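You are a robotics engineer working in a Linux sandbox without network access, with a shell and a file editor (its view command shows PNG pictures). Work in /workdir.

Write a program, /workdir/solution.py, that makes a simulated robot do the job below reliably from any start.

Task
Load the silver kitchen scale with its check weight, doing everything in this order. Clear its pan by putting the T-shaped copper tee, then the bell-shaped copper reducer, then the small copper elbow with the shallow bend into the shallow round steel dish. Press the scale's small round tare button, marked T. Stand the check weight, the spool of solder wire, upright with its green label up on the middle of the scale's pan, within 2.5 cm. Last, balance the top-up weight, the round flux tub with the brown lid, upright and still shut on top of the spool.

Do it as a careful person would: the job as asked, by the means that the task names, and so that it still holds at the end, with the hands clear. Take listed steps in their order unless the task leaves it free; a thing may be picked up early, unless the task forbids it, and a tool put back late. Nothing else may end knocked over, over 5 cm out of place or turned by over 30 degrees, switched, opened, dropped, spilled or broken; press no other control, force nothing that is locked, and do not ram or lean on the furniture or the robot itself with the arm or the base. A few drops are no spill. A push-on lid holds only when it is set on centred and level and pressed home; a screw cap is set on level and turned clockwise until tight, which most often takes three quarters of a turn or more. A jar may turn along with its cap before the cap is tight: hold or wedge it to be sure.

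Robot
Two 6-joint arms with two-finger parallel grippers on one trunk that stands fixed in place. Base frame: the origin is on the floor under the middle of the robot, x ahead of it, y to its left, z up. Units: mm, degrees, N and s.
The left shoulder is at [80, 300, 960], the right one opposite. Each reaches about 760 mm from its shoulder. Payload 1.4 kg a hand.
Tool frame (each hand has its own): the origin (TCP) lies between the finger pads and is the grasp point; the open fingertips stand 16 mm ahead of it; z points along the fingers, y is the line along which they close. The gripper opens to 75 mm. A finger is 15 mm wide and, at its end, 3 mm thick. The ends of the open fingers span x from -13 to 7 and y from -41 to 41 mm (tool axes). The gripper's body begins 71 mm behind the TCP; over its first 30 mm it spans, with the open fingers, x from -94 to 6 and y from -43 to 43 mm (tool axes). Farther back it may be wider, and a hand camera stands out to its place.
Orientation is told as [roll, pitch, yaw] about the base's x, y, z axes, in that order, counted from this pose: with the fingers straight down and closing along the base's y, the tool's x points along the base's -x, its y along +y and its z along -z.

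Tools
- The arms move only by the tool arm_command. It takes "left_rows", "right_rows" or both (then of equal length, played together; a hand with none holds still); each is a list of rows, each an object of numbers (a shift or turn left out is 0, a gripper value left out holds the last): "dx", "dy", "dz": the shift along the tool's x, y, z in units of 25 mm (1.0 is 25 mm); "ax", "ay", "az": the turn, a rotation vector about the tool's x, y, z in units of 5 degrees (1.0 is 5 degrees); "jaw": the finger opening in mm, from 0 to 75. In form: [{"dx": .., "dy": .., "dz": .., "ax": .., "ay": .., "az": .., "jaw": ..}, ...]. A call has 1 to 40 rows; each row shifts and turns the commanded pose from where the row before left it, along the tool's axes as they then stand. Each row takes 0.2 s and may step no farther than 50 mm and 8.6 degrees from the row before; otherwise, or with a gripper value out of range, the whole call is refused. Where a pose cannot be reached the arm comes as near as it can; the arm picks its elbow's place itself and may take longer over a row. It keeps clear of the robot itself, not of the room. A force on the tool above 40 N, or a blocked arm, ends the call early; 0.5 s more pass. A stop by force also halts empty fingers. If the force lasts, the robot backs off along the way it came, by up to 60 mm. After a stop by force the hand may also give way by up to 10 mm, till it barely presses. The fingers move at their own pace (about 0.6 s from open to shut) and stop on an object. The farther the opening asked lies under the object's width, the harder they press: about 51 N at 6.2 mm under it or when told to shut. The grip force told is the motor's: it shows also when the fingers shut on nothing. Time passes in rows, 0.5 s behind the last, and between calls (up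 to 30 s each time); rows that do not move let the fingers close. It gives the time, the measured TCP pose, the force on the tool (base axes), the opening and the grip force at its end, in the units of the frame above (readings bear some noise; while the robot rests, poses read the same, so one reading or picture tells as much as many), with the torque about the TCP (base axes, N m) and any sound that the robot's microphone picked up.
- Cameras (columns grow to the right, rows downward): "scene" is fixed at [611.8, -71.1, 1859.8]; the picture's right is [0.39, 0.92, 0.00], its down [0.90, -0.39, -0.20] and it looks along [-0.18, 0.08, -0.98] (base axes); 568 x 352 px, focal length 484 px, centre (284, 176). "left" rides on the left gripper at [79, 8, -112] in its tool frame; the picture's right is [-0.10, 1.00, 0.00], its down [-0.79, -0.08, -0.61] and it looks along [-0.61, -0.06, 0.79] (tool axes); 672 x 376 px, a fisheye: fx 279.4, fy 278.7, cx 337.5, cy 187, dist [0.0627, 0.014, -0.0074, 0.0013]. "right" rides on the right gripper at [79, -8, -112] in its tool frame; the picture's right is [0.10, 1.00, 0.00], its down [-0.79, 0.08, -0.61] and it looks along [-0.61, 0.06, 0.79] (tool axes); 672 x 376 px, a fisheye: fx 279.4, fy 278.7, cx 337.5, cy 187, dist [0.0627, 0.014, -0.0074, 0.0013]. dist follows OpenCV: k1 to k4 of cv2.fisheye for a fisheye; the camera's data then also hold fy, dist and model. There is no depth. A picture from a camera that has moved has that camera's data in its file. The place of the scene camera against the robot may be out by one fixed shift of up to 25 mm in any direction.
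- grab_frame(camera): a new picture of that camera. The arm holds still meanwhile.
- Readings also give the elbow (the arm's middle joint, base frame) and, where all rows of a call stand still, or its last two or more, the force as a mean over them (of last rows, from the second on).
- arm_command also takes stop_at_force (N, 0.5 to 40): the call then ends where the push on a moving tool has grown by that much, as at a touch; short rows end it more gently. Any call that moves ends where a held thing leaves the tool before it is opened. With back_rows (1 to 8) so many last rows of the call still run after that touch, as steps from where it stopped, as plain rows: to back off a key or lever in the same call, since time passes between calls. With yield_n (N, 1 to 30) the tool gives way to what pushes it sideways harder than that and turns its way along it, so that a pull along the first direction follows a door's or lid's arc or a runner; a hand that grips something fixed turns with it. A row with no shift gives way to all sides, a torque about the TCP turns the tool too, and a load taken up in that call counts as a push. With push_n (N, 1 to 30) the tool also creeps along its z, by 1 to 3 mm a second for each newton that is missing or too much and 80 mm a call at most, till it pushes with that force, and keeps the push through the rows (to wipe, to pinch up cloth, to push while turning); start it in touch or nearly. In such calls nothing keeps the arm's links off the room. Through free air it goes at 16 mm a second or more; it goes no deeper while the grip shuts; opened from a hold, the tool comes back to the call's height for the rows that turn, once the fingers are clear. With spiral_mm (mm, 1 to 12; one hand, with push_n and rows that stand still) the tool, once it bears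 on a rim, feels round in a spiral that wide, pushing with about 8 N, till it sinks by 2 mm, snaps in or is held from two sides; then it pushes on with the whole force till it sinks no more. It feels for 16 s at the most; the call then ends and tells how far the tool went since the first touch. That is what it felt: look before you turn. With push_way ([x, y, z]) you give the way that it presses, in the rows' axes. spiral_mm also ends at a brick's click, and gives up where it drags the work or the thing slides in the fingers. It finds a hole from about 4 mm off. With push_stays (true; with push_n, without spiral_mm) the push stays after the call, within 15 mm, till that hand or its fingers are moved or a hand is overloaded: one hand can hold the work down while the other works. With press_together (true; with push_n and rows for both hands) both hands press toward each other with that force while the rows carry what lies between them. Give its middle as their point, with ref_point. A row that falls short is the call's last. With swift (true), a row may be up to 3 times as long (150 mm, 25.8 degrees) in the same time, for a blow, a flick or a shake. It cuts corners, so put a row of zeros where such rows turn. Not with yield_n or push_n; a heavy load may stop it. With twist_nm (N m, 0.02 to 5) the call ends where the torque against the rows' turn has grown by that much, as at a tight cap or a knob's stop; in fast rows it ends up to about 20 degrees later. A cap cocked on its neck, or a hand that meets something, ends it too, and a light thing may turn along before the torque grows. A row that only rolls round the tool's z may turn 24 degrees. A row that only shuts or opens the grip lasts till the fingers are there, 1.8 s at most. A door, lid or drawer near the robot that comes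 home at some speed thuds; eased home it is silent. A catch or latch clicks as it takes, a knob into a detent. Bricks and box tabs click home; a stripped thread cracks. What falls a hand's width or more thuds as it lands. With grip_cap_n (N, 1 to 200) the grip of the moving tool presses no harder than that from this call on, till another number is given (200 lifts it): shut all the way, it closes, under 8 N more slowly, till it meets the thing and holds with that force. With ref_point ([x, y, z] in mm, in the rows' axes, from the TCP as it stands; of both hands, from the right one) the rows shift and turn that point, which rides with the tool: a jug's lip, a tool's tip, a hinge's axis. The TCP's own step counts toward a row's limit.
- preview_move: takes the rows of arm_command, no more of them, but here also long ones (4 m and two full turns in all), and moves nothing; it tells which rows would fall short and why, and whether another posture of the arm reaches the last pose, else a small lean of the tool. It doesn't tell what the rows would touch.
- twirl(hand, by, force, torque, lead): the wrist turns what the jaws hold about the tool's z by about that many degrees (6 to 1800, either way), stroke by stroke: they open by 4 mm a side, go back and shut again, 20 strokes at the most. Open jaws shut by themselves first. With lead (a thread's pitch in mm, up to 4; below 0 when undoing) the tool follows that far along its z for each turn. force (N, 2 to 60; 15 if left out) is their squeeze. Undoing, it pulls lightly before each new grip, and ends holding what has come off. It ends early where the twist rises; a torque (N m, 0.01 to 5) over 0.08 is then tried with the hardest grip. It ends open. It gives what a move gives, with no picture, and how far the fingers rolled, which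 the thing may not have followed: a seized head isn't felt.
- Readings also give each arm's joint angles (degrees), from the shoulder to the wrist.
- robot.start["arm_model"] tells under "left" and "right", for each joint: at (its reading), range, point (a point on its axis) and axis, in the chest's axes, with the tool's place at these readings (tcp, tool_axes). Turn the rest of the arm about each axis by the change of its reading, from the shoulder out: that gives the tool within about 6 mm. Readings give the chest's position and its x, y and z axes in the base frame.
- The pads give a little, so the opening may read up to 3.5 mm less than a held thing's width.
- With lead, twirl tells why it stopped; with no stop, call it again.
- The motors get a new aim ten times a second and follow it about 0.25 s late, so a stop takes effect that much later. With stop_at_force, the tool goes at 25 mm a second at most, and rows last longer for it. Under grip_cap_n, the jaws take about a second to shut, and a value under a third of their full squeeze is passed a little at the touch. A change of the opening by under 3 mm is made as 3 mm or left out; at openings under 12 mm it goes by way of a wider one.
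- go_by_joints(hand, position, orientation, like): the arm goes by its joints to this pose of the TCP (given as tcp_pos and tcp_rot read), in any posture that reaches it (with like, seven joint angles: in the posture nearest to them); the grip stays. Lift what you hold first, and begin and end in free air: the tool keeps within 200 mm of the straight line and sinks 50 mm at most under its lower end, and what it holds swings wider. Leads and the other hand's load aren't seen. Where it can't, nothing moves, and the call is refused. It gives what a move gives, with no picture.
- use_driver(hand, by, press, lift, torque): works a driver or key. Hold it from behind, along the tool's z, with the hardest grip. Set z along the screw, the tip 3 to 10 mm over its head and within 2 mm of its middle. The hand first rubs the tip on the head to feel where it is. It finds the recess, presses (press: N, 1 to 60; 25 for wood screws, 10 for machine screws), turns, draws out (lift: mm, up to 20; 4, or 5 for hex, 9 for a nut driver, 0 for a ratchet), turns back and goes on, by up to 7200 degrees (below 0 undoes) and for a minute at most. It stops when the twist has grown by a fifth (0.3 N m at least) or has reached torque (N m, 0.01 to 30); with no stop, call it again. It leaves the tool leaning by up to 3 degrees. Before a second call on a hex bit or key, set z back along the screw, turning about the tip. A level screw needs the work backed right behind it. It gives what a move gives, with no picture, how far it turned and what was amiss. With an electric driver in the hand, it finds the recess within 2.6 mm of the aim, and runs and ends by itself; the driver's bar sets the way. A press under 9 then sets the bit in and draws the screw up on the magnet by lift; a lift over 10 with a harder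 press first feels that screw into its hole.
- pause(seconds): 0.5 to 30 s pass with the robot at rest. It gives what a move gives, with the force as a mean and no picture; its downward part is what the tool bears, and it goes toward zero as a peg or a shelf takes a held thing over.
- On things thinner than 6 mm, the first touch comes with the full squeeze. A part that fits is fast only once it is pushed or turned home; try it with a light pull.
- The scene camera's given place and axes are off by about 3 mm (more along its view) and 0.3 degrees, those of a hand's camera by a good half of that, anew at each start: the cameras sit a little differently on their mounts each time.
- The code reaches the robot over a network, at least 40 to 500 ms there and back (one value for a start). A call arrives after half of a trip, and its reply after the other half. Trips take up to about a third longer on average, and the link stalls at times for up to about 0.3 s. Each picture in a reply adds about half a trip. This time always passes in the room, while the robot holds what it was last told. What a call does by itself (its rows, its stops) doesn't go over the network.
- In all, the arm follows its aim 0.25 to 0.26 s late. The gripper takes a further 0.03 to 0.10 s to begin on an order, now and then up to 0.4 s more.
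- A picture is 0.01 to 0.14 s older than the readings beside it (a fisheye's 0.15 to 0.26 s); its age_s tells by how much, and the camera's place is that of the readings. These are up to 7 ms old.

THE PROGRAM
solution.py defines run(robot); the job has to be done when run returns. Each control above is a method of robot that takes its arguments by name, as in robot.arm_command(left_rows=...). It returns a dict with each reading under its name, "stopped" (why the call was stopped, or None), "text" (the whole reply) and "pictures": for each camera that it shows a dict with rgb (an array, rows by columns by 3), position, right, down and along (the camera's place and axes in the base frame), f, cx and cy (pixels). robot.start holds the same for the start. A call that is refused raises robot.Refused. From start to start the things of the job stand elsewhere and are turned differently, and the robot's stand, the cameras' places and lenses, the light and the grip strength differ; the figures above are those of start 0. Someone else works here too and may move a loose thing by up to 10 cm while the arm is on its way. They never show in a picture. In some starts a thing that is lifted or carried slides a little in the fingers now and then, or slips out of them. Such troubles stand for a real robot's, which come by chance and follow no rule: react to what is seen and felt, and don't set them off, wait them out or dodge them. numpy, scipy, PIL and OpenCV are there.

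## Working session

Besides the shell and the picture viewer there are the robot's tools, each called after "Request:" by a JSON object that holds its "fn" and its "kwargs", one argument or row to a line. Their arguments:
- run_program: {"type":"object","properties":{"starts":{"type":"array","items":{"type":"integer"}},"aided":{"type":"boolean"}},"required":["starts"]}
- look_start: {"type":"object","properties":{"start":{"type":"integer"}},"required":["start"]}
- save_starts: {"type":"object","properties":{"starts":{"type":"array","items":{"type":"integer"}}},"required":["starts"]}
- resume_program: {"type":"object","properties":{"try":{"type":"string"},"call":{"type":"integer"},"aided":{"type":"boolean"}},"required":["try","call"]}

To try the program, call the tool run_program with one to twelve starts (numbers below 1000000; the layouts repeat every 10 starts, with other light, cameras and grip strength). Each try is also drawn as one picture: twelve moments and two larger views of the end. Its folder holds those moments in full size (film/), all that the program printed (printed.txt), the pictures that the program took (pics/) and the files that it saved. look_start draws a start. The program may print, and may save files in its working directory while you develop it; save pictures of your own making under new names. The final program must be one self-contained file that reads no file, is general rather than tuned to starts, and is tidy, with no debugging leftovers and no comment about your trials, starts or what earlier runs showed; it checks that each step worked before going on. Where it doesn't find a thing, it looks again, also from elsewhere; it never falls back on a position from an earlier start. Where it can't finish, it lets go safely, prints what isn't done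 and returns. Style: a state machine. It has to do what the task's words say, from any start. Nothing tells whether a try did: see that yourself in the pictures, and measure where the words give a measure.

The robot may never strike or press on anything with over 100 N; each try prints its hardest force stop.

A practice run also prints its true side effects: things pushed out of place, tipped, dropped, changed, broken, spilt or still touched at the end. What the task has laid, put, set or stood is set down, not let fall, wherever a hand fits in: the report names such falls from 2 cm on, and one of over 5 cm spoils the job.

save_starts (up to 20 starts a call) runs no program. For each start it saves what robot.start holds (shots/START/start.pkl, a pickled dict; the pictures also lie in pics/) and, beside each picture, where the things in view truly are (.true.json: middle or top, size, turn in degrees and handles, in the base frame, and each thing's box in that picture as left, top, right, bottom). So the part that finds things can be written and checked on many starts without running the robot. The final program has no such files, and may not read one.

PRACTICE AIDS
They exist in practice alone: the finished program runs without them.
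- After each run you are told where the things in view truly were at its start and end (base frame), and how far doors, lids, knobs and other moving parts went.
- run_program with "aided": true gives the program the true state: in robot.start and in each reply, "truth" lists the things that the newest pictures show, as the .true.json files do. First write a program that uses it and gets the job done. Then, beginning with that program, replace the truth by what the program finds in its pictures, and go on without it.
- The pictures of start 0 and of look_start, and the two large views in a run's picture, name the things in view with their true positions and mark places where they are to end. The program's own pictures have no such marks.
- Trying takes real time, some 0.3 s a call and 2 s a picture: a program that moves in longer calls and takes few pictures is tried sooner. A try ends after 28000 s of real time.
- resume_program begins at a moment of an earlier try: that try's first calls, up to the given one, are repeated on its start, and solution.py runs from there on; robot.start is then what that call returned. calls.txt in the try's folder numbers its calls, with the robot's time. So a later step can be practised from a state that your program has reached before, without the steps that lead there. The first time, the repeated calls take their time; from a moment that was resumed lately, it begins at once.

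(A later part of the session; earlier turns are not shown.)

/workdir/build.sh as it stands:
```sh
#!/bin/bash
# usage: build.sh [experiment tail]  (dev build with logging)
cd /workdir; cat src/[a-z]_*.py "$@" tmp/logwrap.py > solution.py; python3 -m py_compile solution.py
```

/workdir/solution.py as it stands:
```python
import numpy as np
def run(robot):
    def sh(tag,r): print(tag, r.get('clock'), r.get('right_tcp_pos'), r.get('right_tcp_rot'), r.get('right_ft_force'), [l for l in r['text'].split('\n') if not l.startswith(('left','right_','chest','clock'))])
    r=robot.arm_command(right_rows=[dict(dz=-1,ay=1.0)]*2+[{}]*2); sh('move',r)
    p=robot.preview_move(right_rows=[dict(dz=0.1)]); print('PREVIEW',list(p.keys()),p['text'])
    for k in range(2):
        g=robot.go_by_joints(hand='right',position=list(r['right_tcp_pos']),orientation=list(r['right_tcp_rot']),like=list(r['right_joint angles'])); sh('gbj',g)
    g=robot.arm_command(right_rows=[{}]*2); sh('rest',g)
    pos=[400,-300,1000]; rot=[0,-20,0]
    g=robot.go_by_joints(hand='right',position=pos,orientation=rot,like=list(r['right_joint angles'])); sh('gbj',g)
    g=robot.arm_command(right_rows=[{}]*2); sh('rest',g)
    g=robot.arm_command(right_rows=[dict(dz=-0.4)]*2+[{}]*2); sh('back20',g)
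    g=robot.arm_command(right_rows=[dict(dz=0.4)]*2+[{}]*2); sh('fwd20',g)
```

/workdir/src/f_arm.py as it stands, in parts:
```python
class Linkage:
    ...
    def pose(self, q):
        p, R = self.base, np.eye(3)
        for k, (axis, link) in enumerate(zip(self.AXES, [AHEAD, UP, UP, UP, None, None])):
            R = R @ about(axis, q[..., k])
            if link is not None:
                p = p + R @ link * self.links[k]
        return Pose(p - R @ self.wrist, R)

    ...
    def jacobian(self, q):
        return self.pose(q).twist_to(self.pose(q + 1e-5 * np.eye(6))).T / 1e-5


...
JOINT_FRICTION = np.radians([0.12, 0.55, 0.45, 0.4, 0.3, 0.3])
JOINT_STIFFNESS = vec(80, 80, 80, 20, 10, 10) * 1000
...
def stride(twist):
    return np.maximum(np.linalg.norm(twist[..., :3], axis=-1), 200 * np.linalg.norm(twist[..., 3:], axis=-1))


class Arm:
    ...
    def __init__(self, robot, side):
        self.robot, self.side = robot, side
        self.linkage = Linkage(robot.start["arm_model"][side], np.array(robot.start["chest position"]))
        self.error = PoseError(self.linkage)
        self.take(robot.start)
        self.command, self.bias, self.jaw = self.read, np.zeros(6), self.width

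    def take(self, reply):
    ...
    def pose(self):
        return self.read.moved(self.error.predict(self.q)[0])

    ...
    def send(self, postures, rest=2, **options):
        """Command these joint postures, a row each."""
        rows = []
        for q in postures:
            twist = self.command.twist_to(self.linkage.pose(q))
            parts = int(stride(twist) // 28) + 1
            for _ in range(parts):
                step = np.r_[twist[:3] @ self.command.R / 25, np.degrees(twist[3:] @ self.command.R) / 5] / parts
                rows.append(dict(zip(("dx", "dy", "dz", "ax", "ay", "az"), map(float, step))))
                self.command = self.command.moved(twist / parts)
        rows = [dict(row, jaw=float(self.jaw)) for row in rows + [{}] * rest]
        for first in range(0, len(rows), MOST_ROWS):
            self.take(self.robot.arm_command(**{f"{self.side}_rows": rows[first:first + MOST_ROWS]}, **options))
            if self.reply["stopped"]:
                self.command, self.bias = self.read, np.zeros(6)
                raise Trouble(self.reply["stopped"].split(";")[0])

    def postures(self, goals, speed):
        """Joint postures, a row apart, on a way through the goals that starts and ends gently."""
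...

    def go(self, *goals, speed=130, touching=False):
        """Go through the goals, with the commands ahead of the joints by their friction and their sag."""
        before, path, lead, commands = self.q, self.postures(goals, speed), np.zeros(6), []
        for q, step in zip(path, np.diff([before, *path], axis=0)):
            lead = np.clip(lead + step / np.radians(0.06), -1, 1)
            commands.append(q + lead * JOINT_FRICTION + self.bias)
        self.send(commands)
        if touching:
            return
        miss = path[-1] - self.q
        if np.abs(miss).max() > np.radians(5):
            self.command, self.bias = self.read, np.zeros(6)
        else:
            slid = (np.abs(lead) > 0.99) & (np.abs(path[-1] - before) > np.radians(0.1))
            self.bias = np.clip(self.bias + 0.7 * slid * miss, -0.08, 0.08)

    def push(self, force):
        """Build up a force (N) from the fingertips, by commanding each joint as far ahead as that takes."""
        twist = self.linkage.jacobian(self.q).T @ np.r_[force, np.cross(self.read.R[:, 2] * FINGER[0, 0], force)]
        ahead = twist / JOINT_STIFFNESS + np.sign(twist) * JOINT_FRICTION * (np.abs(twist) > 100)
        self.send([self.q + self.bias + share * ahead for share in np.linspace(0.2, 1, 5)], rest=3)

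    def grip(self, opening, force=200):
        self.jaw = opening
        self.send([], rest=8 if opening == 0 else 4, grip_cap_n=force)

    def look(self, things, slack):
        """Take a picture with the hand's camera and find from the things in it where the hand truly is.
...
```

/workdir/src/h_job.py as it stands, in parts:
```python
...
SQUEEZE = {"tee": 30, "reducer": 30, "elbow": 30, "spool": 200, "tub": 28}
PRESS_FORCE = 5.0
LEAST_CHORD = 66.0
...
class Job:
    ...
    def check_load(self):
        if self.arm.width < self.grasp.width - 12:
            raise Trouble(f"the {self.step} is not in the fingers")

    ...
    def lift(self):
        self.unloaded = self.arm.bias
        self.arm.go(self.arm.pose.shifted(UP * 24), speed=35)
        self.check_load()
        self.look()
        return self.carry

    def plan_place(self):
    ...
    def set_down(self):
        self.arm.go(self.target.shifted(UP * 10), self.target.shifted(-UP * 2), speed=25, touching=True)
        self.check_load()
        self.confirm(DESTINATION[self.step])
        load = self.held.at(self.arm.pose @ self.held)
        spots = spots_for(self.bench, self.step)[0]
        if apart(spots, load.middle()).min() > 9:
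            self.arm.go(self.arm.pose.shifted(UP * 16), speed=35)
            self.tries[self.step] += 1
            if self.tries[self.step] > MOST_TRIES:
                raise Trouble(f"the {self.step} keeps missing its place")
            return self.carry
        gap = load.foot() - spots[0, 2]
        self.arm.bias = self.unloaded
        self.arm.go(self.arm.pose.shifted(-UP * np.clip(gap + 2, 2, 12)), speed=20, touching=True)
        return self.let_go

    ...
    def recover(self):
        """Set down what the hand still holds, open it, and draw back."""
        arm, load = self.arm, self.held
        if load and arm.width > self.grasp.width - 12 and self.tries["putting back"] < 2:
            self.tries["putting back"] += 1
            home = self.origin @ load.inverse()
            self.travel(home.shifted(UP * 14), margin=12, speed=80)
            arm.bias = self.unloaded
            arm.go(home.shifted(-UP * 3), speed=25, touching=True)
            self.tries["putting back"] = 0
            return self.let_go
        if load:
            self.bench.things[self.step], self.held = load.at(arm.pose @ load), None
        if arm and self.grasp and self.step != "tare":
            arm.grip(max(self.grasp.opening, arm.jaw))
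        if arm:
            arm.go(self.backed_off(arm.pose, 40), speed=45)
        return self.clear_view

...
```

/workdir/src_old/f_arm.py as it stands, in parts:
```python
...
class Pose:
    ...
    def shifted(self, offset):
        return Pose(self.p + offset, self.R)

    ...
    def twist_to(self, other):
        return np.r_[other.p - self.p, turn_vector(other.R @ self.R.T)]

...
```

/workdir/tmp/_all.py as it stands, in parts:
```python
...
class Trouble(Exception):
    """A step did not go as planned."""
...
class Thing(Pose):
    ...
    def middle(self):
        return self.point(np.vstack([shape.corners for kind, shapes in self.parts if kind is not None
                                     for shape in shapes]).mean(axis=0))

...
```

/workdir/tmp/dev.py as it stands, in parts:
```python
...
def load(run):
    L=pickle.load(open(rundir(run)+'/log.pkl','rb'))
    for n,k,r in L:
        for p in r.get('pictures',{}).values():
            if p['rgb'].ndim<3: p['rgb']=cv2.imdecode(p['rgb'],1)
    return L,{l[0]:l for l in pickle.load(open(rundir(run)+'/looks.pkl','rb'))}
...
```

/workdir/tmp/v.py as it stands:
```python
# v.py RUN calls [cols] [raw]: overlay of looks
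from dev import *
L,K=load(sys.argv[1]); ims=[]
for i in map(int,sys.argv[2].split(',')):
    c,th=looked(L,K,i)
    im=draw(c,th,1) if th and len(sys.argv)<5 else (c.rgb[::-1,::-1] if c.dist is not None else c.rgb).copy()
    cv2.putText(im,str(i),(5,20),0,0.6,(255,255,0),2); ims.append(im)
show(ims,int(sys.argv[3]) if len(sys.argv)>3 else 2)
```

```bash
cd /workdir; python3 - <<'E'
import re
p='src/f_arm.py'; s=open(p).read()
s=s.replace("""        self.command, self.bias, self.jaw = self.read, np.zeros(6), self.width
""","""        self.command, self.jaw = self.read, self.width
        self.bias, self.free_bias = np.zeros(6), np.zeros(6)
        self.weight, self.borne, self.lever = 0.0, 0.0, np.zeros(3)
""")
s=s.replace("""            if self.reply["stopped"]:
                self.command, self.bias = self.read, np.zeros(6)
                raise Trouble(self.reply["stopped"].split(";")[0])
""","""            stopped = self.reply["stopped"]
            if stopped or "out of reach" in self.reply["text"]:
                self.relax()
            if stopped:
                raise Trouble(stopped.split(";")[0])

    def relax(self):
        \"\"\"Make the pose that the hand has its commanded pose, after the robot has changed that by itself.\"\"\"
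        self.command = self.read
        position, orientation, like = (list(self.reply[f"{self.side}_{key}"]) for key in ("tcp_pos", "tcp_rot", "joint angles"))
        self.robot.go_by_joints(hand=self.side, position=position, orientation=orientation, like=like)

    def bear(self, weight, lever=None):
        \"\"\"From the next move on, hold up this weight (N) at a point of the tool.\"\"\"
        if weight:
            self.lever, self.free_bias = lever, self.bias
        elif self.weight:
            self.bias = self.free_bias
        self.weight = weight

    def giving(self, q, force, point):
        \"\"\"How far each joint must be commanded ahead for a force at a point of the tool.\"\"\"
        wrench = np.r_[force, np.cross(self.linkage.pose(q).R @ point, force)]
        return self.linkage.jacobian(q).T @ wrench / JOINT_STIFFNESS
""")
a=s.index("    def go(self"); b=s.index("    def grip(self")
s=s[:a]+'''    def go(self, *goals, speed=130, touching=False):
        """Go through the goals, with the commands ahead of the joints by their friction and their sag."""
        before, path, lead, commands = self.q, self.postures(goals, speed), np.zeros(6), []
        weights, self.borne = np.linspace(self.borne, self.weight, len(path) + 1)[1:], self.weight
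        for q, step, weight in zip(path, np.diff([before, *path], axis=0), weights):
            lead = np.clip(lead + step / np.radians(0.06), -1, 1)
            commands.append(q + lead * JOINT_FRICTION + self.bias + self.giving(q, UP * weight, self.lever))
        self.send(commands)
        if touching:
            return
        miss = path[-1] - self.q
        if stride(self.read.twist_to(self.linkage.pose(path[-1]))) > 45:
            raise Trouble("the arm is held up")
        slid = (np.abs(lead) > 0.99) & (np.abs(path[-1] - before) > np.radians(0.1))
        self.bias = np.clip(self.bias + 0.7 * slid * miss, -0.06, 0.06)

    def push(self, force):
        """Build up a force (N) from the fingertips, by commanding each joint as far ahead as that takes."""
        ahead = self.giving(self.q, force, FINGERTIP)
        ahead += np.sign(ahead) * JOINT_FRICTION * (np.abs(ahead * JOINT_STIFFNESS) > 100)
        self.send([self.q + self.bias + share * ahead for share in np.linspace(0.2, 1, 5)], rest=3)

'''+s[b:]
open(p,'w').write(s)
p='src/h_job.py'; s=open(p).read()
s=s.replace('''PRESS_FORCE = 5.0''','''WEIGHT = {"tee": 0.6, "reducer": 0.8, "elbow": 0.2, "spool": 4.2, "tub": 2.5}
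PRESS_FORCE = 5.0''')
s=s.replace('''        self.unloaded = self.arm.bias
        self.arm.go(self.arm.pose.shifted(UP * 24), speed=35)
        self.check_load()
        self.look()
        return self.carry
''','''        """Raise the load straight up, and see that the soft arm has really got there."""
        goal = self.arm.pose.shifted(UP * (34 if self.step == "spool" else 24))
        self.arm.bear(WEIGHT[self.step], self.held.middle())
        for _ in range(3):
            self.arm.go(goal, speed=35)
            self.check_load()
            if goal.p[2] - self.arm.pose.p[2] < 6:
                self.look()
                return self.carry
        raise Trouble(f"the {self.step} does not come up")
''')
s=s.replace("        self.arm.bias = self.unloaded\n","        self.arm.bear(0)\n")
s=s.replace("""            arm.bias = self.unloaded
            arm.go(home.shifted(-UP * 3), speed=25, touching=True)
""","""            arm.go(home, speed=25, touching=True)
            arm.bear(0)
            arm.go(arm.pose.shifted(-UP * 4), speed=8, touching=True)
""")
s=s.replace("""            self.bench.things[self.step], self.held = load.at(arm.pose @ load), None
""","""            self.bench.things[self.step], self.held = load.at(arm.pose @ load), None
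            arm.bear(0)
""")
s=s.replace("np.clip(gap + 2, 2, 12)), speed=20, touching=True)","np.clip(gap + 2, 2, 12)), speed=8, touching=True)")
open(p,'w').write(s)
E
./build.sh
```

```text
(no output)
```

Request:
{"fn": "run_program", "kwargs": {
  "starts": [0,3],
  "aided": false
}}

```text
start 0: the program ran to its end; ended at 527 s after 238 calls; force stops 0; side effects: none; picture: runs/010_start0/film.png
truly, at the start (base frame, mm): copper tee middle [608.0, 67.0, 919.0], turned 90.0 degrees; steel parts dish middle [646.0, 214.0, 911.0], turned 170.0 degrees; copper reducer coupling middle [619.0, -33.0, 942.0], turned -18.0 degrees; shallow copper elbow middle [545.0, 75.0, 917.0], turned 90.0 degrees; kitchen scale tare button middle [474.0, -35.0, 909.0], slid to -0.0 (shut 0.0, open 2.0); solder wire spool middle [556.0, -214.0, 911.0], turned 90.0 degrees; kitchen scale pan top [578.0, 20.0, 908.0], turned -90.0 degrees; flux tub middle [460.0, 210.0, 908.0], turned 90.0 degrees; flux tub lid middle [460.0, 210.0, 924.0], turned 90.0 degrees; eighth bend of the thin copper strip middle [420.0, 541.0, 890.0], turned to -0.0 degrees (shut 0.0, open 70.0); seventh bend of the thin copper strip middle [457.0, 542.0, 890.0], turned to -0.0 degrees (shut 0.0, open 70.0); sixth bend of the thin copper strip middle [493.0, 542.0, 890.0], turned to -0.0 degrees (shut 0.0, open 70.0); fifth bend of the thin copper strip middle [529.0, 543.0, 890.0], turned to -0.0 degrees (shut 0.0, open 70.0); thin copper strip middle [565.0, 543.0, 890.0], turned 90.0 degrees; kitchen scale middle [560.0, 20.0, 899.0], turned -90.0 degrees; fourth bend of the thin copper strip middle [601.0, 544.0, 890.0], turned to -0.0 degrees (shut 0.0, open 70.0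)
truly, at the end (base frame, mm): copper tee middle [664.0, 234.0, 915.0], turned 84.0 degrees; steel parts dish middle [646.0, 214.0, 911.0], turned 170.0 degrees; copper reducer coupling middle [631.0, 193.0, 938.0], turned 39.0 degrees; shallow copper elbow middle [615.0, 231.0, 913.0], turned 43.0 degrees; kitchen scale tare button middle [474.0, -35.0, 909.0], slid to -0.0 (shut 0.0, open 2.0); solder wire spool middle [543.0, -177.0, 911.0], turned 80.0 degrees; kitchen scale pan top [578.0, 20.0, 908.0], turned -90.0 degrees; flux tub middle [460.0, 210.0, 908.0], turned 90.0 degrees; eighth bend of the thin copper strip middle [420.0, 541.0, 890.0], turned to -0.0 degrees (shut 0.0, open 70.0); seventh bend of the thin copper strip middle [457.0, 542.0, 890.0], turned to -0.0 degrees (shut 0.0, open 70.0); sixth bend of the thin copper strip middle [493.0, 542.0, 890.0], turned to -0.0 degrees (shut 0.0, open 70.0); flux tub lid middle [460.0, 210.0, 924.0], turned 90.0 degrees; fifth bend of the thin copper strip middle [529.0, 543.0, 890.0], turned to -0.0 degrees (shut 0.0, open 70.0); thin copper strip middle [565.0, 543.0, 890.0], turned 90.0 degrees; fourth bend of the thin copper strip middle [601.0, 544.0, 890.0], turned to -0.0 degrees (shut 0.0, open 70.0); third bend of the thin copper strip middle [637.0, 544.0, 890.0], turned to -0.0 degrees (shut 0.0, open 70.0)
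truly, parts that move: kitchen scale tare button slides from 0 (shut) to 2 (open) mm: -0 at the start, -0 to 2 on the way, -0 at the end; eighth bend of the thin copper strip turns from 0 (shut) to 70 (open) degrees: -0 at the start, -0 to -0 on the way, -0 at the end; seventh bend of the thin copper strip turns from 0 (shut) to 70 (open) degrees: -0 at the start, -0 to -0 on the way, -0 at the end; sixth bend of the thin copper strip turns from 0 (shut) to 70 (open) degrees: -0 at the start, -0 to -0 on the way, -0 at the end; fifth bend of the thin copper strip turns from 0 (shut) to 70 (open) degrees: -0 at the start, -0 to -0 on the way, -0 at the end; fourth bend of the thin copper strip turns from 0 (shut) to 70 (open) degrees: -0 at the start, -0 to -0 on the way, -0 at the end; third bend of the thin copper strip turns from 0 (shut) to 70 (open) degrees: -0 at the start, -0 to -0 on the way, -0 at the end; second bend of the thin copper strip turns from 0 (shut) to 70 (open) degrees: -0 at the start, -0 to -0 on the way, -0 at the end
Trouble in take (reducer): the hand does not come to its place
The scale is not where it was; searching.
The scale is not where it was; searching.
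Trouble in set_down (spool): lost sight of the scale
The scale is not where it was; searching.
The scale is not where it was; searching.
Trouble in set_down (spool): lost sight of the scale
The scale is not where it was; searching.
The scale is not where it was; searching.
Trouble in set_down (spool): lost sight of the scale
The scale is not where it was; searching.
The scale is not where it was; searching.
Trouble in set_down (spool): lost sight of the scale
Trouble in carry (spool): stopped in row 7 (right hand): the held thing left the tool
The scale is not where it was; searching.
The scale is not where it was; searching.
Trouble in set_down (spool): lost sight of the scale
Not done: stand the spool on the middle of the pan; balance the tub on the spool

start 3: the program ran to its end; ended at 370 s after 160 calls; force stops 0; side effects: none; picture: runs/010_start3/film.png
truly, at the start (base frame, mm): copper tee middle [558.0, 117.0, 919.0], turned 90.0 degrees; steel parts dish middle [654.0, 261.0, 911.0], turned -108.0 degrees; copper reducer coupling middle [493.0, 49.0, 942.0], turned 173.0 degrees; shallow copper elbow middle [495.0, 125.0, 917.0], turned 90.0 degrees; kitchen scale tare button middle [424.0, 15.0, 909.0], slid to -0.0 (shut 0.0, open 2.0); solder wire spool middle [447.0, -133.0, 911.0], turned 90.0 degrees; kitchen scale pan top [528.0, 70.0, 908.0], turned -90.0 degrees; flux tub middle [410.0, 260.0, 908.0], turned 90.0 degrees; flux tub lid middle [410.0, 260.0, 924.0], turned 90.0 degrees; kitchen scale middle [510.0, 70.0, 899.0], turned -90.0 degrees; tape measure middle [660.0, -130.0, 923.0], turned 120.0 degrees; eighth bend of the thin copper strip middle [370.0, 591.0, 890.0], turned to -0.0 degrees (shut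 0.0, open 70.0); seventh bend of the thin copper strip middle [407.0, 592.0, 890.0], turned to -0.0 degrees (shut 0.0, open 70.0); sixth bend of the thin copper strip middle [443.0, 592.0, 890.0], turned to -0.0 degrees (shut 0.0, open 70.0); fifth bend of the thin copper strip middle [479.0, 593.0, 890.0], turned to -0.0 degrees (shut 0.0, open 70.0); thin copper strip middle [515.0, 593.0, 890.0], turned 90.0 degrees
truly, at the end (base frame, mm): copper tee middle [671.0, 284.0, 915.0], turned 96.0 degrees; steel parts dish middle [654.0, 261.0, 911.0], turned -107.0 degrees; copper reducer coupling middle [638.0, 243.0, 938.0], turned -130.0 degrees; shallow copper elbow middle [624.0, 288.0, 913.0], turned 45.0 degrees; kitchen scale tare button middle [424.0, 15.0, 909.0], slid to -0.0 (shut 0.0, open 2.0); solder wire spool middle [487.0, 67.0, 929.0], turned 110.0 degrees; kitchen scale pan top [528.0, 70.0, 908.0], turned -90.0 degrees; flux tub middle [543.0, 233.0, 908.0], turned 123.0 degrees; eighth bend of the thin copper strip middle [370.0, 591.0, 890.0], turned to -0.0 degrees (shut 0.0, open 70.0); seventh bend of the thin copper strip middle [407.0, 592.0, 890.0], turned to -0.0 degrees (shut 0.0, open 70.0); sixth bend of the thin copper strip middle [443.0, 592.0, 890.0], turned to -0.0 degrees (shut 0.0, open 70.0); flux tub lid middle [543.0, 233.0, 924.0], turned 123.0 degrees; third bend of the thin copper strip middle [587.0, 594.0, 890.0], turned to -0.0 degrees (shut 0.0, open 70.0); first bend of the large copper sheet middle [578.0, 650.0, 890.0], turned to -0.0 degrees (shut 0.0, open 45.0); second bend of the thin copper strip middle [623.0, 595.0, 890.0], turned to -0.0 degrees (shut 0.0, open 70.0); second bend of the large copper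 sheet middle [578.0, 707.0, 890.0], turned to -0.0 degrees (shut 0.0, open 45.0)
truly, parts that move: kitchen scale tare button slides from 0 (shut) to 2 (open) mm: -0 at the start, -0 to 2 on the way, -0 at the end; eighth bend of the thin copper strip turns from 0 (shut) to 70 (open) degrees: -0 at the start, -0 to -0 on the way, -0 at the end; seventh bend of the thin copper strip turns from 0 (shut) to 70 (open) degrees: -0 at the start, -0 to -0 on the way, -0 at the end; sixth bend of the thin copper strip turns from 0 (shut) to 70 (open) degrees: -0 at the start, -0 to -0 on the way, -0 at the end; fifth bend of the thin copper strip turns from 0 (shut) to 70 (open) degrees: -0 at the start, -0 to -0 on the way, -0 at the end; fourth bend of the thin copper strip turns from 0 (shut) to 70 (open) degrees: -0 at the start, -0 to -0 on the way, -0 at the end; third bend of the thin copper strip turns from 0 (shut) to 70 (open) degrees: -0 at the start, -0 to -0 on the way, -0 at the end; first bend of the thin copper strip turns from 0 (shut) to 70 (open) degrees: -0 at the start, -0 to -0 on the way, -0 at the end
Trouble in take (tub): the fingers shut to 21 mm instead of 70
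Trouble in take (tub): stopped in row 1 (left hand): the held thing left the tool
Trouble in take (tub): stopped in row 1 (left hand): the held thing left the tool
Trouble in take (tub): stopped in row 4 (left hand): the held thing left the tool
Trouble in take (tub): the fingers shut to 0 mm instead of 70
Trouble in take (tub): the fingers shut to 0 mm instead of 70
Not done: balance the tub on the spool
```

```bash
cd /workdir; awk '/approach spool/{f=1} f' runs/010_start0/dbg.txt | head -36 | cut -c1-200; echo ......; awk '/approach spool/{f=1} f' runs/010_start3/dbg.txt | head -100 | cut -c1-200
```

```text
approach spool None call 97 t 240.7
    go 98 to [ 541.5 -208.3  977.7] miss [-0.4 -1.2  1.7] 0.4 ln46 w75.0 F [-4.5 -1.7 -1.2]
    look 99 s130 err [1.7 9.2 2.9] [-1.4 -1.4 -1.1] sca69/37 dis34/20 spo59/72 tee19/8 red60/40
    go 100 to [ 570.6 -207.4  938.9] miss [-0.7 -0.7  2.4] 0.3 ln46 w75.0 F [-4.7 -0.8 -0.4]
    look 101 s105 err [ 0.8 10.1  3.4] [-1.4 -1.1 -1. ] sca66/33 dis28/15 spo50/70 tee25/6 red74/29
take spool right call 101 t 250.7
    go 102 to [ 588.2 -207.8  916.2] miss [-0.4  0.9 -0.3] 0.2 ln46 w75.0 F [-5.5 -0.3 -0.7]
    look 103 s87 err [ 0.5 10.2  3.7] [-1.5 -1.2 -1. ] sca55/22 dis59/14 spo55/67 red60/14
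    grip 104 (0, 200) 56.0 50.8
lift spool right call 104 t 256.6
    go 105 to [ 589.8 -207.4  951.6] miss [-5.4 -0.7 -9.7] 2.4 ln44 w56.0 F [-0.3  0.  -7.1]
    go 106 to [ 589.8 -207.4  951.6] miss [-2.9 -0.5 -4.5] 1.2 ln45 w56.0 F [ 4.   0.5 -4.1]
    look 107 s63 err [0.3 9.9 2.8] [-1.8 -1.2 -0.9] sca55/24 dis26/15 tee28/8 red65/18 spo46/51d2
carry spool right call 107 t 260.4
    go 108 to [578.4  27.3 949.2] miss [-0.5 -0.7  6.5] 0.7 ln45 w56.0 F [-7.9 -5.3 -7.2]
    look 109 s78 err [-0.1 10.5  0.8] [-1.5 -1.8 -1. ] sca38/40 dis39/15 tub57/75 red68/13 spo47/51d3
set_down spool right call 109 t 265.4
    go 110 to [579.5  28.2 933.1] miss [2.9 1.2 3.7] 0.6 ln46 w56.0 F [ 8.3  5.3 -1.6]
    look 111 s61 err [-0.9 11.3  0.7] [-1.5 -1.7 -0.9] sca28/43 dis55/14 tub31/74 red61/8 spo47/49
    seek scale 0.27 [564.1  28.2 891.1] 0 1
    seek scale 0.42 [563.9  27.9 891.1] 1 1
    look 113 s64 err [-1.  11.5  0.6] [-1.5 -1.6 -0.8] sca28/43 dis59/14 tub31/74 red63/9 spo46/50
    seek scale 0.27 [563.9  28.2 891.1] 1 1
    seek scale 0.42 [563.8  27.9 891.1] 1 1
recover spool right call 114 t 268.1
    go 115 to [ 589.7 -207.7  931.4] miss [ 1.   0.5 -4. ] 0.7 ln45 w55.7 F [ 5.7  0.9 -4.8]
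    go 116 to [ 589.7 -207.7  917.4] miss [-0.7  0.1  2.1] 0.1 ln45 w55.7 F [ 3.3  1.  -4.4]
    go 117 to [ 589.  -207.6  915.5] miss [-0.4 -0.1  1.1] 0.4 ln45 w55.7 F [0.7 0.5 2.3]
let_go spool right call 117 t 280.7
    grip 118 (63.7,) 63.7 0.1
    go 119 to [ 560.3 -207.9  955.2] miss [ 1.5 -1.2 -2.5] 0.2 ln45 w63.7 F [ 3.7  0.8 -0.4]
    look 120 s112 err [1.1 9.  3.3] [-1.5 -1.  -1.2] sca68/33 dis30/15 tee26/7 red71/36 spo50/70
clear_view spool right call 120 t 285.7
    go 121 to [ 276.4 -425.  1050.2] miss [-1.2  1.1  0.9] 0.5 ln15 w63.7 F [-1.2  3.3 -3.1]
survey spool None call 121 t 291.7
    seek scale 0.52 [562.9  29.  891.1] 0 1
......
approach spool None call 72 t 195.1
    go 73 to [432.2 -96.3 984.4] miss [3.2 1.3 2.3] 0.6 ln47 w74.9 F [-4.   3.9 -1.1]
    look 74 s63 err [-10.9   0.9   6.7] [-0.5  0.1 -0.3] sca2/9 spo62/71
    go 75 to [ 452.  -117.6  945.7] miss [0.4 0.4 1.8] 0.2 ln46 w74.9 F [-4.1  4.8 -0.1]
    look 76 s39 err [-10.8   0.7   6.5] [-0.5  0.2 -0.3] sca15/6 spo43/69
take spool left call 76 t 207.4
    go 77 to [ 464.  -130.2  923. ] miss [ 0.  -0.9  1.7] 0.2 ln46 w74.9 F [-3.1  4.7 -1.5]
    look 78 s47 err [-10.9   1.1   7. ] [-0.5  0.3 -0.4] sca37/5 spo48/69d2
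    grip 79 (0, 200) 56.2 57.1
lift spool left call 79 t 213.2
    go 80 to [ 465.6 -131.   960.3] miss [-4.6  6.  -5.7] 2.5 ln44 w56.2 F [-2.   2.4 -6.5]
    look 81 s36 err [-10.9   1.7   7.2] [-0.6  0.3 -0.3] sca21/5 spo45/63d9
carry spool left call 81 t 215.4
    go 82 to [505.1  80.2 961.1] miss [ -3.7   0.4 -10.3] 1.8 ln51 w56.2 F [ 4.7 -2.5 -3.6]
    look 83 s106 err [-12.3   1.7   6.7] [-0.5  0.  -0.5] sca39/72d2 dis55/17 tee17/5 red72/33 spo56/50d3
set_down spool left call 83 t 220.2
    go 84 to [505.7  78.3 946.1] miss [-0.5  1.4  2.6] 0.3 ln52 w56.2 F [-0.2  0.2 -1.8]
    look 85 s105 err [-12.3   2.2   7.1] [-0.5  0.1 -0.4] sca39/64 dis59/17 tee19/5 red73/33 spo52/54
    go 86 to [505.2  80.2 946.3] miss [-1.5  0.4 -2.4] 0.7 ln51 w56.2 F [0.6 0.5 1.4]
let_go spool left call 86 t 224.9
    grip 87 (64.2,) 64.0 0.0
    go 88 to [476.   94.9 979.4] miss [-0.1  0.1 -2.1] 0.3 ln51 w64.0 F [ 4.5 -1.9  0.3]
    look 89 s124 err [-12.1   2.2   8.7] [-0.7 -0.1 -0.5] sca47/68 dis60/23 tee21/11 red65/41 elb16/7 spo45/69d3
clear_view spool left call 89 t 229.7
    go 90 to [ 276.6  424.9 1050.1] miss [-0.7 -0.8 -0.5] 0.7 ln15 w64.0 F [-1.5 -1.9 -1.4]
survey spool None call 90 t 236.2
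    seek scale 0.58 [497.   71.2 897.8] 0 1
    seek dish 0.50 [641.  261.4 897.8] 0 1
    seek spool 0.45 [503.9  78.2 915.8] 21 1
    seek tub 0.85 [396.8 260.4 897.8] 0 1
    seek reducer 0.73 [623.6 242.6 910.8] 0 1
    seek tee 0.34 [656.5 278.5 922.8] 4 1
    seek elbow 0.37 [597.5 293.6 919.6] -71 1
approach tub None call 91 t 236.2
    go 92 to [324.7 268.8 987.1] miss [-0.7  0.4  2.8] 0.6 ln44 w74.9 F [1.5 0.2 1. ]
    look 93 s157 err [-13.3   1.6   8.8] [-0.5 -0.7 -0.3] sca48/88 dis50/22 tub68/100d2 tee16/25 red65/42 elb1/6 spo46/58
    go 94 to [354.4 265.3 946.9] miss [-1.2 -0.3 -3.3] 0.5 ln43 w74.9 F [-0.6 -0.8  0.7]
    look 95 s134 err [-13.4   1.3   9.3] [-0.5 -0.5 -0.5] sca50/78 dis62/20 tub57/100 tee1/19 red66/36 spo53/34
take tub left call 95 t 243.7
    go 96 to [371.2 263.2 923.3] miss [ 0.3  1.  -0.2] 0.3 ln43 w74.9 F [-0.6  1.9  2.4]
    look 97 s120 err [-13.3   1.3   9. ] [-0.7 -0.5 -0.5] sca45/67 dis64/20 tub47/93 tee26/7 red66/31 spo65/29
    grip 98 (0, 28) 21.4 0.1
recover tub left call 98 t 249.3
    grip 99 (75.0,) 74.9 0.0
    go 100 to [343.9 267.1 959.5] miss [ 0.6 -0.7  1.3] 0.4 ln43 w74.9 F [ 2.2 -0.3 -1.7]
clear_view tub left call 100 t 253.5
    go 101 to [ 276.6  424.9 1050.1] miss [ 1.3 -0.4 -2.3] 0.6 ln14 w74.9 F [-1.9 -1.7 -3. ]
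survey tub None call 101 t 256.8
    seek scale 0.58 [497.   71.1 897.8] 0 1
    seek dish 0.50 [641.  261.3 897.8] 0 1
    seek spool 0.45 [503.8  78.1 915.8] 21 1
    seek tub 0.79 [420.7 257.1 897.8] 0 1
    seek reducer 0.73 [623.7 242.5 910.8] 0 1
    seek tee 0.32 [656.8 272.  922.8] 26 1
    seek elbow 0.38 [611.1 289.5 919.6] 149 1
approach tub None call 102 t 256.8
    go 103 to [348.6 265.6 987.1] miss [0.4 0.9 3.5] 0.8 ln44 w74.9 F [2. 0. 1.]
    look 104 s168 err [-13.4   1.5   8.9] [-0.5 -0.6 -0.3] sca47/89 dis50/21 tub69/100 tee7/17 red69/42 elb2/10 spo49/69
    go 105 to [377.6 262.5 946.9] miss [-0.6  0.2 -1.7] 0.4 ln43 w74.9 F [-0.3 -0.2  1.4]
    look 106 s139 err [-13.4   1.3   9.5] [-0.6 -0.4 -0.5] sca49/77 dis61/20 tub52/100 tee14/15 red68/35 spo48/48
take tub left call 106 t 264.5
    go 107 to [394.  260.4 923.3] miss [-1.1  0.1 -0.3] 0.2 ln43 w74.9 F [ 0.2 -0.3  2.7]
    look 108 s122 err [-13.5   1.6   9.2] [-0.7 -0.4 -0.5] sca46/70 dis69/19 tub44/100 tee13/12 red62/33 spo55/37
    ! 109 ['stopped in row 1 (left hand): the held thing left the tool; the commanded pose is now the measured one']
recover tub left call 110 t 271.3
    grip 111 (75.0,) 74.5 0.0
    go 112 to [366.  264.9 961. ] miss [ 1.3 -0.3  1.1] 0.4 ln43 w74.5 F [-2.3  0.5 -4. ]
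clear_view tub left call 112 t 275.4
    go 113 to [ 276.6  424.9 1050.1] miss [-1.9  1.2 -1.6] 0.4 ln15 w74.5 F [-2.1 -2.3 -3.5]
survey tub None call 113 t 279.0
    seek scale 0.58 [497.   71.1 897.8] 0 1
    seek dish 0.50 [641.  261.3 897.8] 0 1
    seek spool 0.46 [504.   78.4 915.8] 21 1
    seek tub 0.75 [444.  253.6 897.8] 0 1
    seek reducer 0.73 [623.7 242.5 910.8] 0 1
    seek tee 0.33 [656.3 278.6 922.8] 4 1
    seek elbow 0.38 [597.8 293.7 919.6] -72 1
approach tub None call 114 t 279.0
    go 115 to [371.9 262.3 987.1] miss [ 1.2 -0.1 -0.5] 0.6 ln43 w74.5 F [ 0.  -0.4  1.9]
    look 116 s160 err [-13.3   2.    9.2] [-0.5 -0.5 -0.2] sca46/89 dis53/20 tub62/100 tee14/28 red68/42 elb0/6 spo46/70
    go 117 to [400.4 259.1 946.9] miss [ 0.6 -0.3  1.2] 0.4 ln43 w74.5 F [0.3 0.7 1.8]
    look 118 s135 err [-13.3   1.8   9.4] [-0.5 -0.4 -0.4] sca46/79 dis70/18 tub48/100 tee4/23 red66/38 spo46/57
take tub left call 118 t 286.4
    go 119 to [416.8 256.9 923.3] miss [-0.5  0.5  0.3] 0.1 ln43 w74.5 F [-0.3  0.4  2. ]
    look 120 s126 err [-13.4   1.8   8.9] [-0.6 -0.4 -0.5] sca48/72 dis62/18 tub34/98 tee6/7 red64/33 spo58/46
    ! 121 ['stopped in row 1 (left hand): the held thing left the tool; the commanded pose is now the measured one']
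recover tub left call 122 t 291.7
    grip 123 (75.0,) 74.5 0.0
    go 124 to [389.1 260.2 960.2] miss [-0.1  0.1  1.3] 0.3 ln43 w74.5 F [ 0.3 -0.8 -1.8]
clear_view tub left call 124 t 295.7
    go 125 to [ 276.6  424.9 1050.1] miss [-0.1  0.5 -1. ] 0.6 ln15 w74.5 F [-3.2 -2.2 -3.2]
survey tub None call 125 t 299.2
    seek scale 0.58 [497.   71.1 897.8] 0 1
    seek dish 0.50 [641.  261.3 897.8] 0 1
    seek spool 0.46 [503.9  78.4 915.8] 21 1
    seek tub 0.78 [463.5 249.3 897.8] 0 1
    seek reducer 0.73 [623.7 242.5 910.8] 0 1
    seek tee 0.32 [657.1 272.  922.8] 26 1
    seek elbow 0.37 [597.6 293.6 919.6] -72 1
approach tub None call 126 t 299.2
```

```bash
cd /workdir; python3 tmp/v.py 010_start3 95,97,108,120 2; ls src_old; ls runs/005_start2; grep -v "^truly" runs/005_start2/printed.txt | head -60 | cut -c1-200
```

```text
a_geom.py
b_things.py
c_fit.py
d_hand.py
e_scene.py
f_arm.py
calls.txt
film
film.png
log.pkl
pics
printed.txt
solution.py
v 26 back 20 138 [0.  0.1 0. ]
 at miss [-0.1 -0.6 -0.2] w 74.9 0.1 F [-4.   0.9 -0.8] tub [412.0, 209.0, 908.0] 0 90.0 lid [412.0, 209.0, 924.0] 0 None 23.4
 shut miss [ 1.  -0.5 -0.3] w 73.9 16.2 F [-2.7  0.2  0.1] tub [413.0, 209.0, 908.0] 0 91.0 lid [413.0, 209.0, 924.0] 0 None 26.0
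 up miss None w 73.9 15.5 F [ 0.1 -0.1 -3.9] tub [406.0, 211.0, 922.0] 2 91.0 lid [406.0, 211.0, 938.0] 2 None 28.3
 off miss None w 73.9 16.0 F [ 2.3 -0.2 -0.8] tub [372.0, 221.0, 912.0] 0 91.0 lid [372.0, 221.0, 929.0] 0 None 34.9
v 26 back 12 140 [-0.  -0.1  0. ]
 at miss [ 0.  -0.2 -0.4] w 73.9 16.3 F [-3.4  0.5 -2.1] tub [381.0, 218.0, 908.0] 0 91.0 lid [381.0, 218.0, 924.0] 0 None 47.3
 shut miss [ 0.2 -0.2 -0.2] w 73.9 15.6 F [-4.  -0.1 -0.4] tub [382.0, 218.0, 908.0] 0 91.0 lid [382.0, 218.0, 924.0] 0 None 49.7
 up miss None w 73.9 16.6 F [ 0.3 -0.7 -4.2] tub [381.0, 219.0, 928.0] 0 91.0 lid [381.0, 219.0, 944.0] 0 None 52.1
 off miss None w 73.9 16.1 F [ 3.7 -1.   0.1] tub [344.0, 229.0, 915.0] 1 91.0 lid [343.0, 229.0, 931.0] 1 None 58.9
v 26 back 4 137 [0.2 0.1 0.1]
 at miss [ 0.5 -1.3 -0. ] w 73.9 16.1 F [ 0.9  0.1 -0.7] tub [362.0, 225.0, 909.0] 0 90.0 lid [362.0, 224.0, 925.0] 0 None 75.0
 shut miss [ 0.3 -1.2 -0.5] w 73.9 16.7 F [ 1.5 -0.4  1.4] tub [362.0, 225.0, 908.0] 0 91.0 lid [362.0, 225.0, 925.0] 0 None 77.4
 up miss None w 73.9 16.7 F [ 0.4 -0.7 -3.5] tub [361.0, 226.0, 929.0] 1 91.0 lid [361.0, 226.0, 946.0] 1 None 79.8
 off miss None w 73.9 15.9 F [ 1.8 -0.5  0.5] tub [324.0, 237.0, 916.0] 1 91.0 lid [324.0, 237.0, 933.0] 1 None 86.7
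v 22 back -4 139 [-0.1  0.2 -0. ]
 at miss [2.1 0.2 2.1] w 73.9 16.8 F [0.9 0.  1.5] tub [352.0, 232.0, 908.0] 1 91.0 lid [352.0, 232.0, 924.0] 1 None 109.2
 shut miss [2.1 0.2 2.1] w 73.9 15.8 F [ 1.7 -0.5  2.3] tub [352.0, 232.0, 908.0] 1 91.0 lid [352.0, 232.0, 924.0] 1 None 111.6
 up miss None w 73.9 16.8 F [ 0.7 -0.5 -3.8] tub [337.0, 235.0, 916.0] 3 91.0 lid [338.0, 234.0, 932.0] 3 None 113.7
 off miss None w 73.9 15.5 F [ 2.9 -2.  -0.1] tub [306.0, 243.0, 906.0] 1 91.0 lid [306.0, 243.0, 923.0] 1 None 120.3
v 38 back 18 121 [-0.1 -0.1 -0.1]
 at miss [ 10.8   0.  -19.4] w 74.9 0.5 F [-1.8  1.4 -2.4] tub [312.0, 241.0, 896.0] 22 93.0 lid [318.0, 241.0, 911.0] 22 None 140.3
 shut miss [ 10.9   0.1 -19. ] w 74.2 16.1 F [-1.2  1.3  0.5] tub [312.0, 241.0, 896.0] 22 93.0 lid [319.0, 241.0, 911.0] 22 None 142.8
 up miss None w 73.9 15.9 F [ 0.  -0.3 -2.8] tub [320.0, 242.0, 918.0] 4 96.0 lid [321.0, 242.0, 935.0] 4 None 145.9
 off miss None w 74.9 0.0 F [1.  0.7 0.8] tub [353.0, 237.0, 908.0] 0 96.0 lid [353.0, 237.0, 924.0] 0 None 152.4
v 38 back 10 174 [0.5 0.5 0. ]
 at miss [ 31.2   2.2 -15.4] w 74.9 0.1 F [ 3.3 -0.4 -0.5] tub [376.0, 236.0, 908.0] 0 116.0 lid [376.0, 236.0, 924.0] 0 None 176.6
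 shut miss [ 31.    2.3 -15.5] w 74.2 16.8 F [ 2.9 -0.2  1. ] tub [376.0, 236.0, 908.0] 0 116.0 lid [376.0, 236.0, 924.0] 0 None 179.2
 up miss None w 74.2 16.9 F [ 3.6 -0.8 -0.9] tub [375.0, 235.0, 927.0] 1 115.0 lid [375.0, 235.0, 944.0] 1 None 182.4
 off miss None w 74.9 0.3 F [ 3.3  0.  -0.9] tub [338.0, 243.0, 911.0] 0 116.0 lid [338.0, 243.0, 928.0] 0 None 191.0
```

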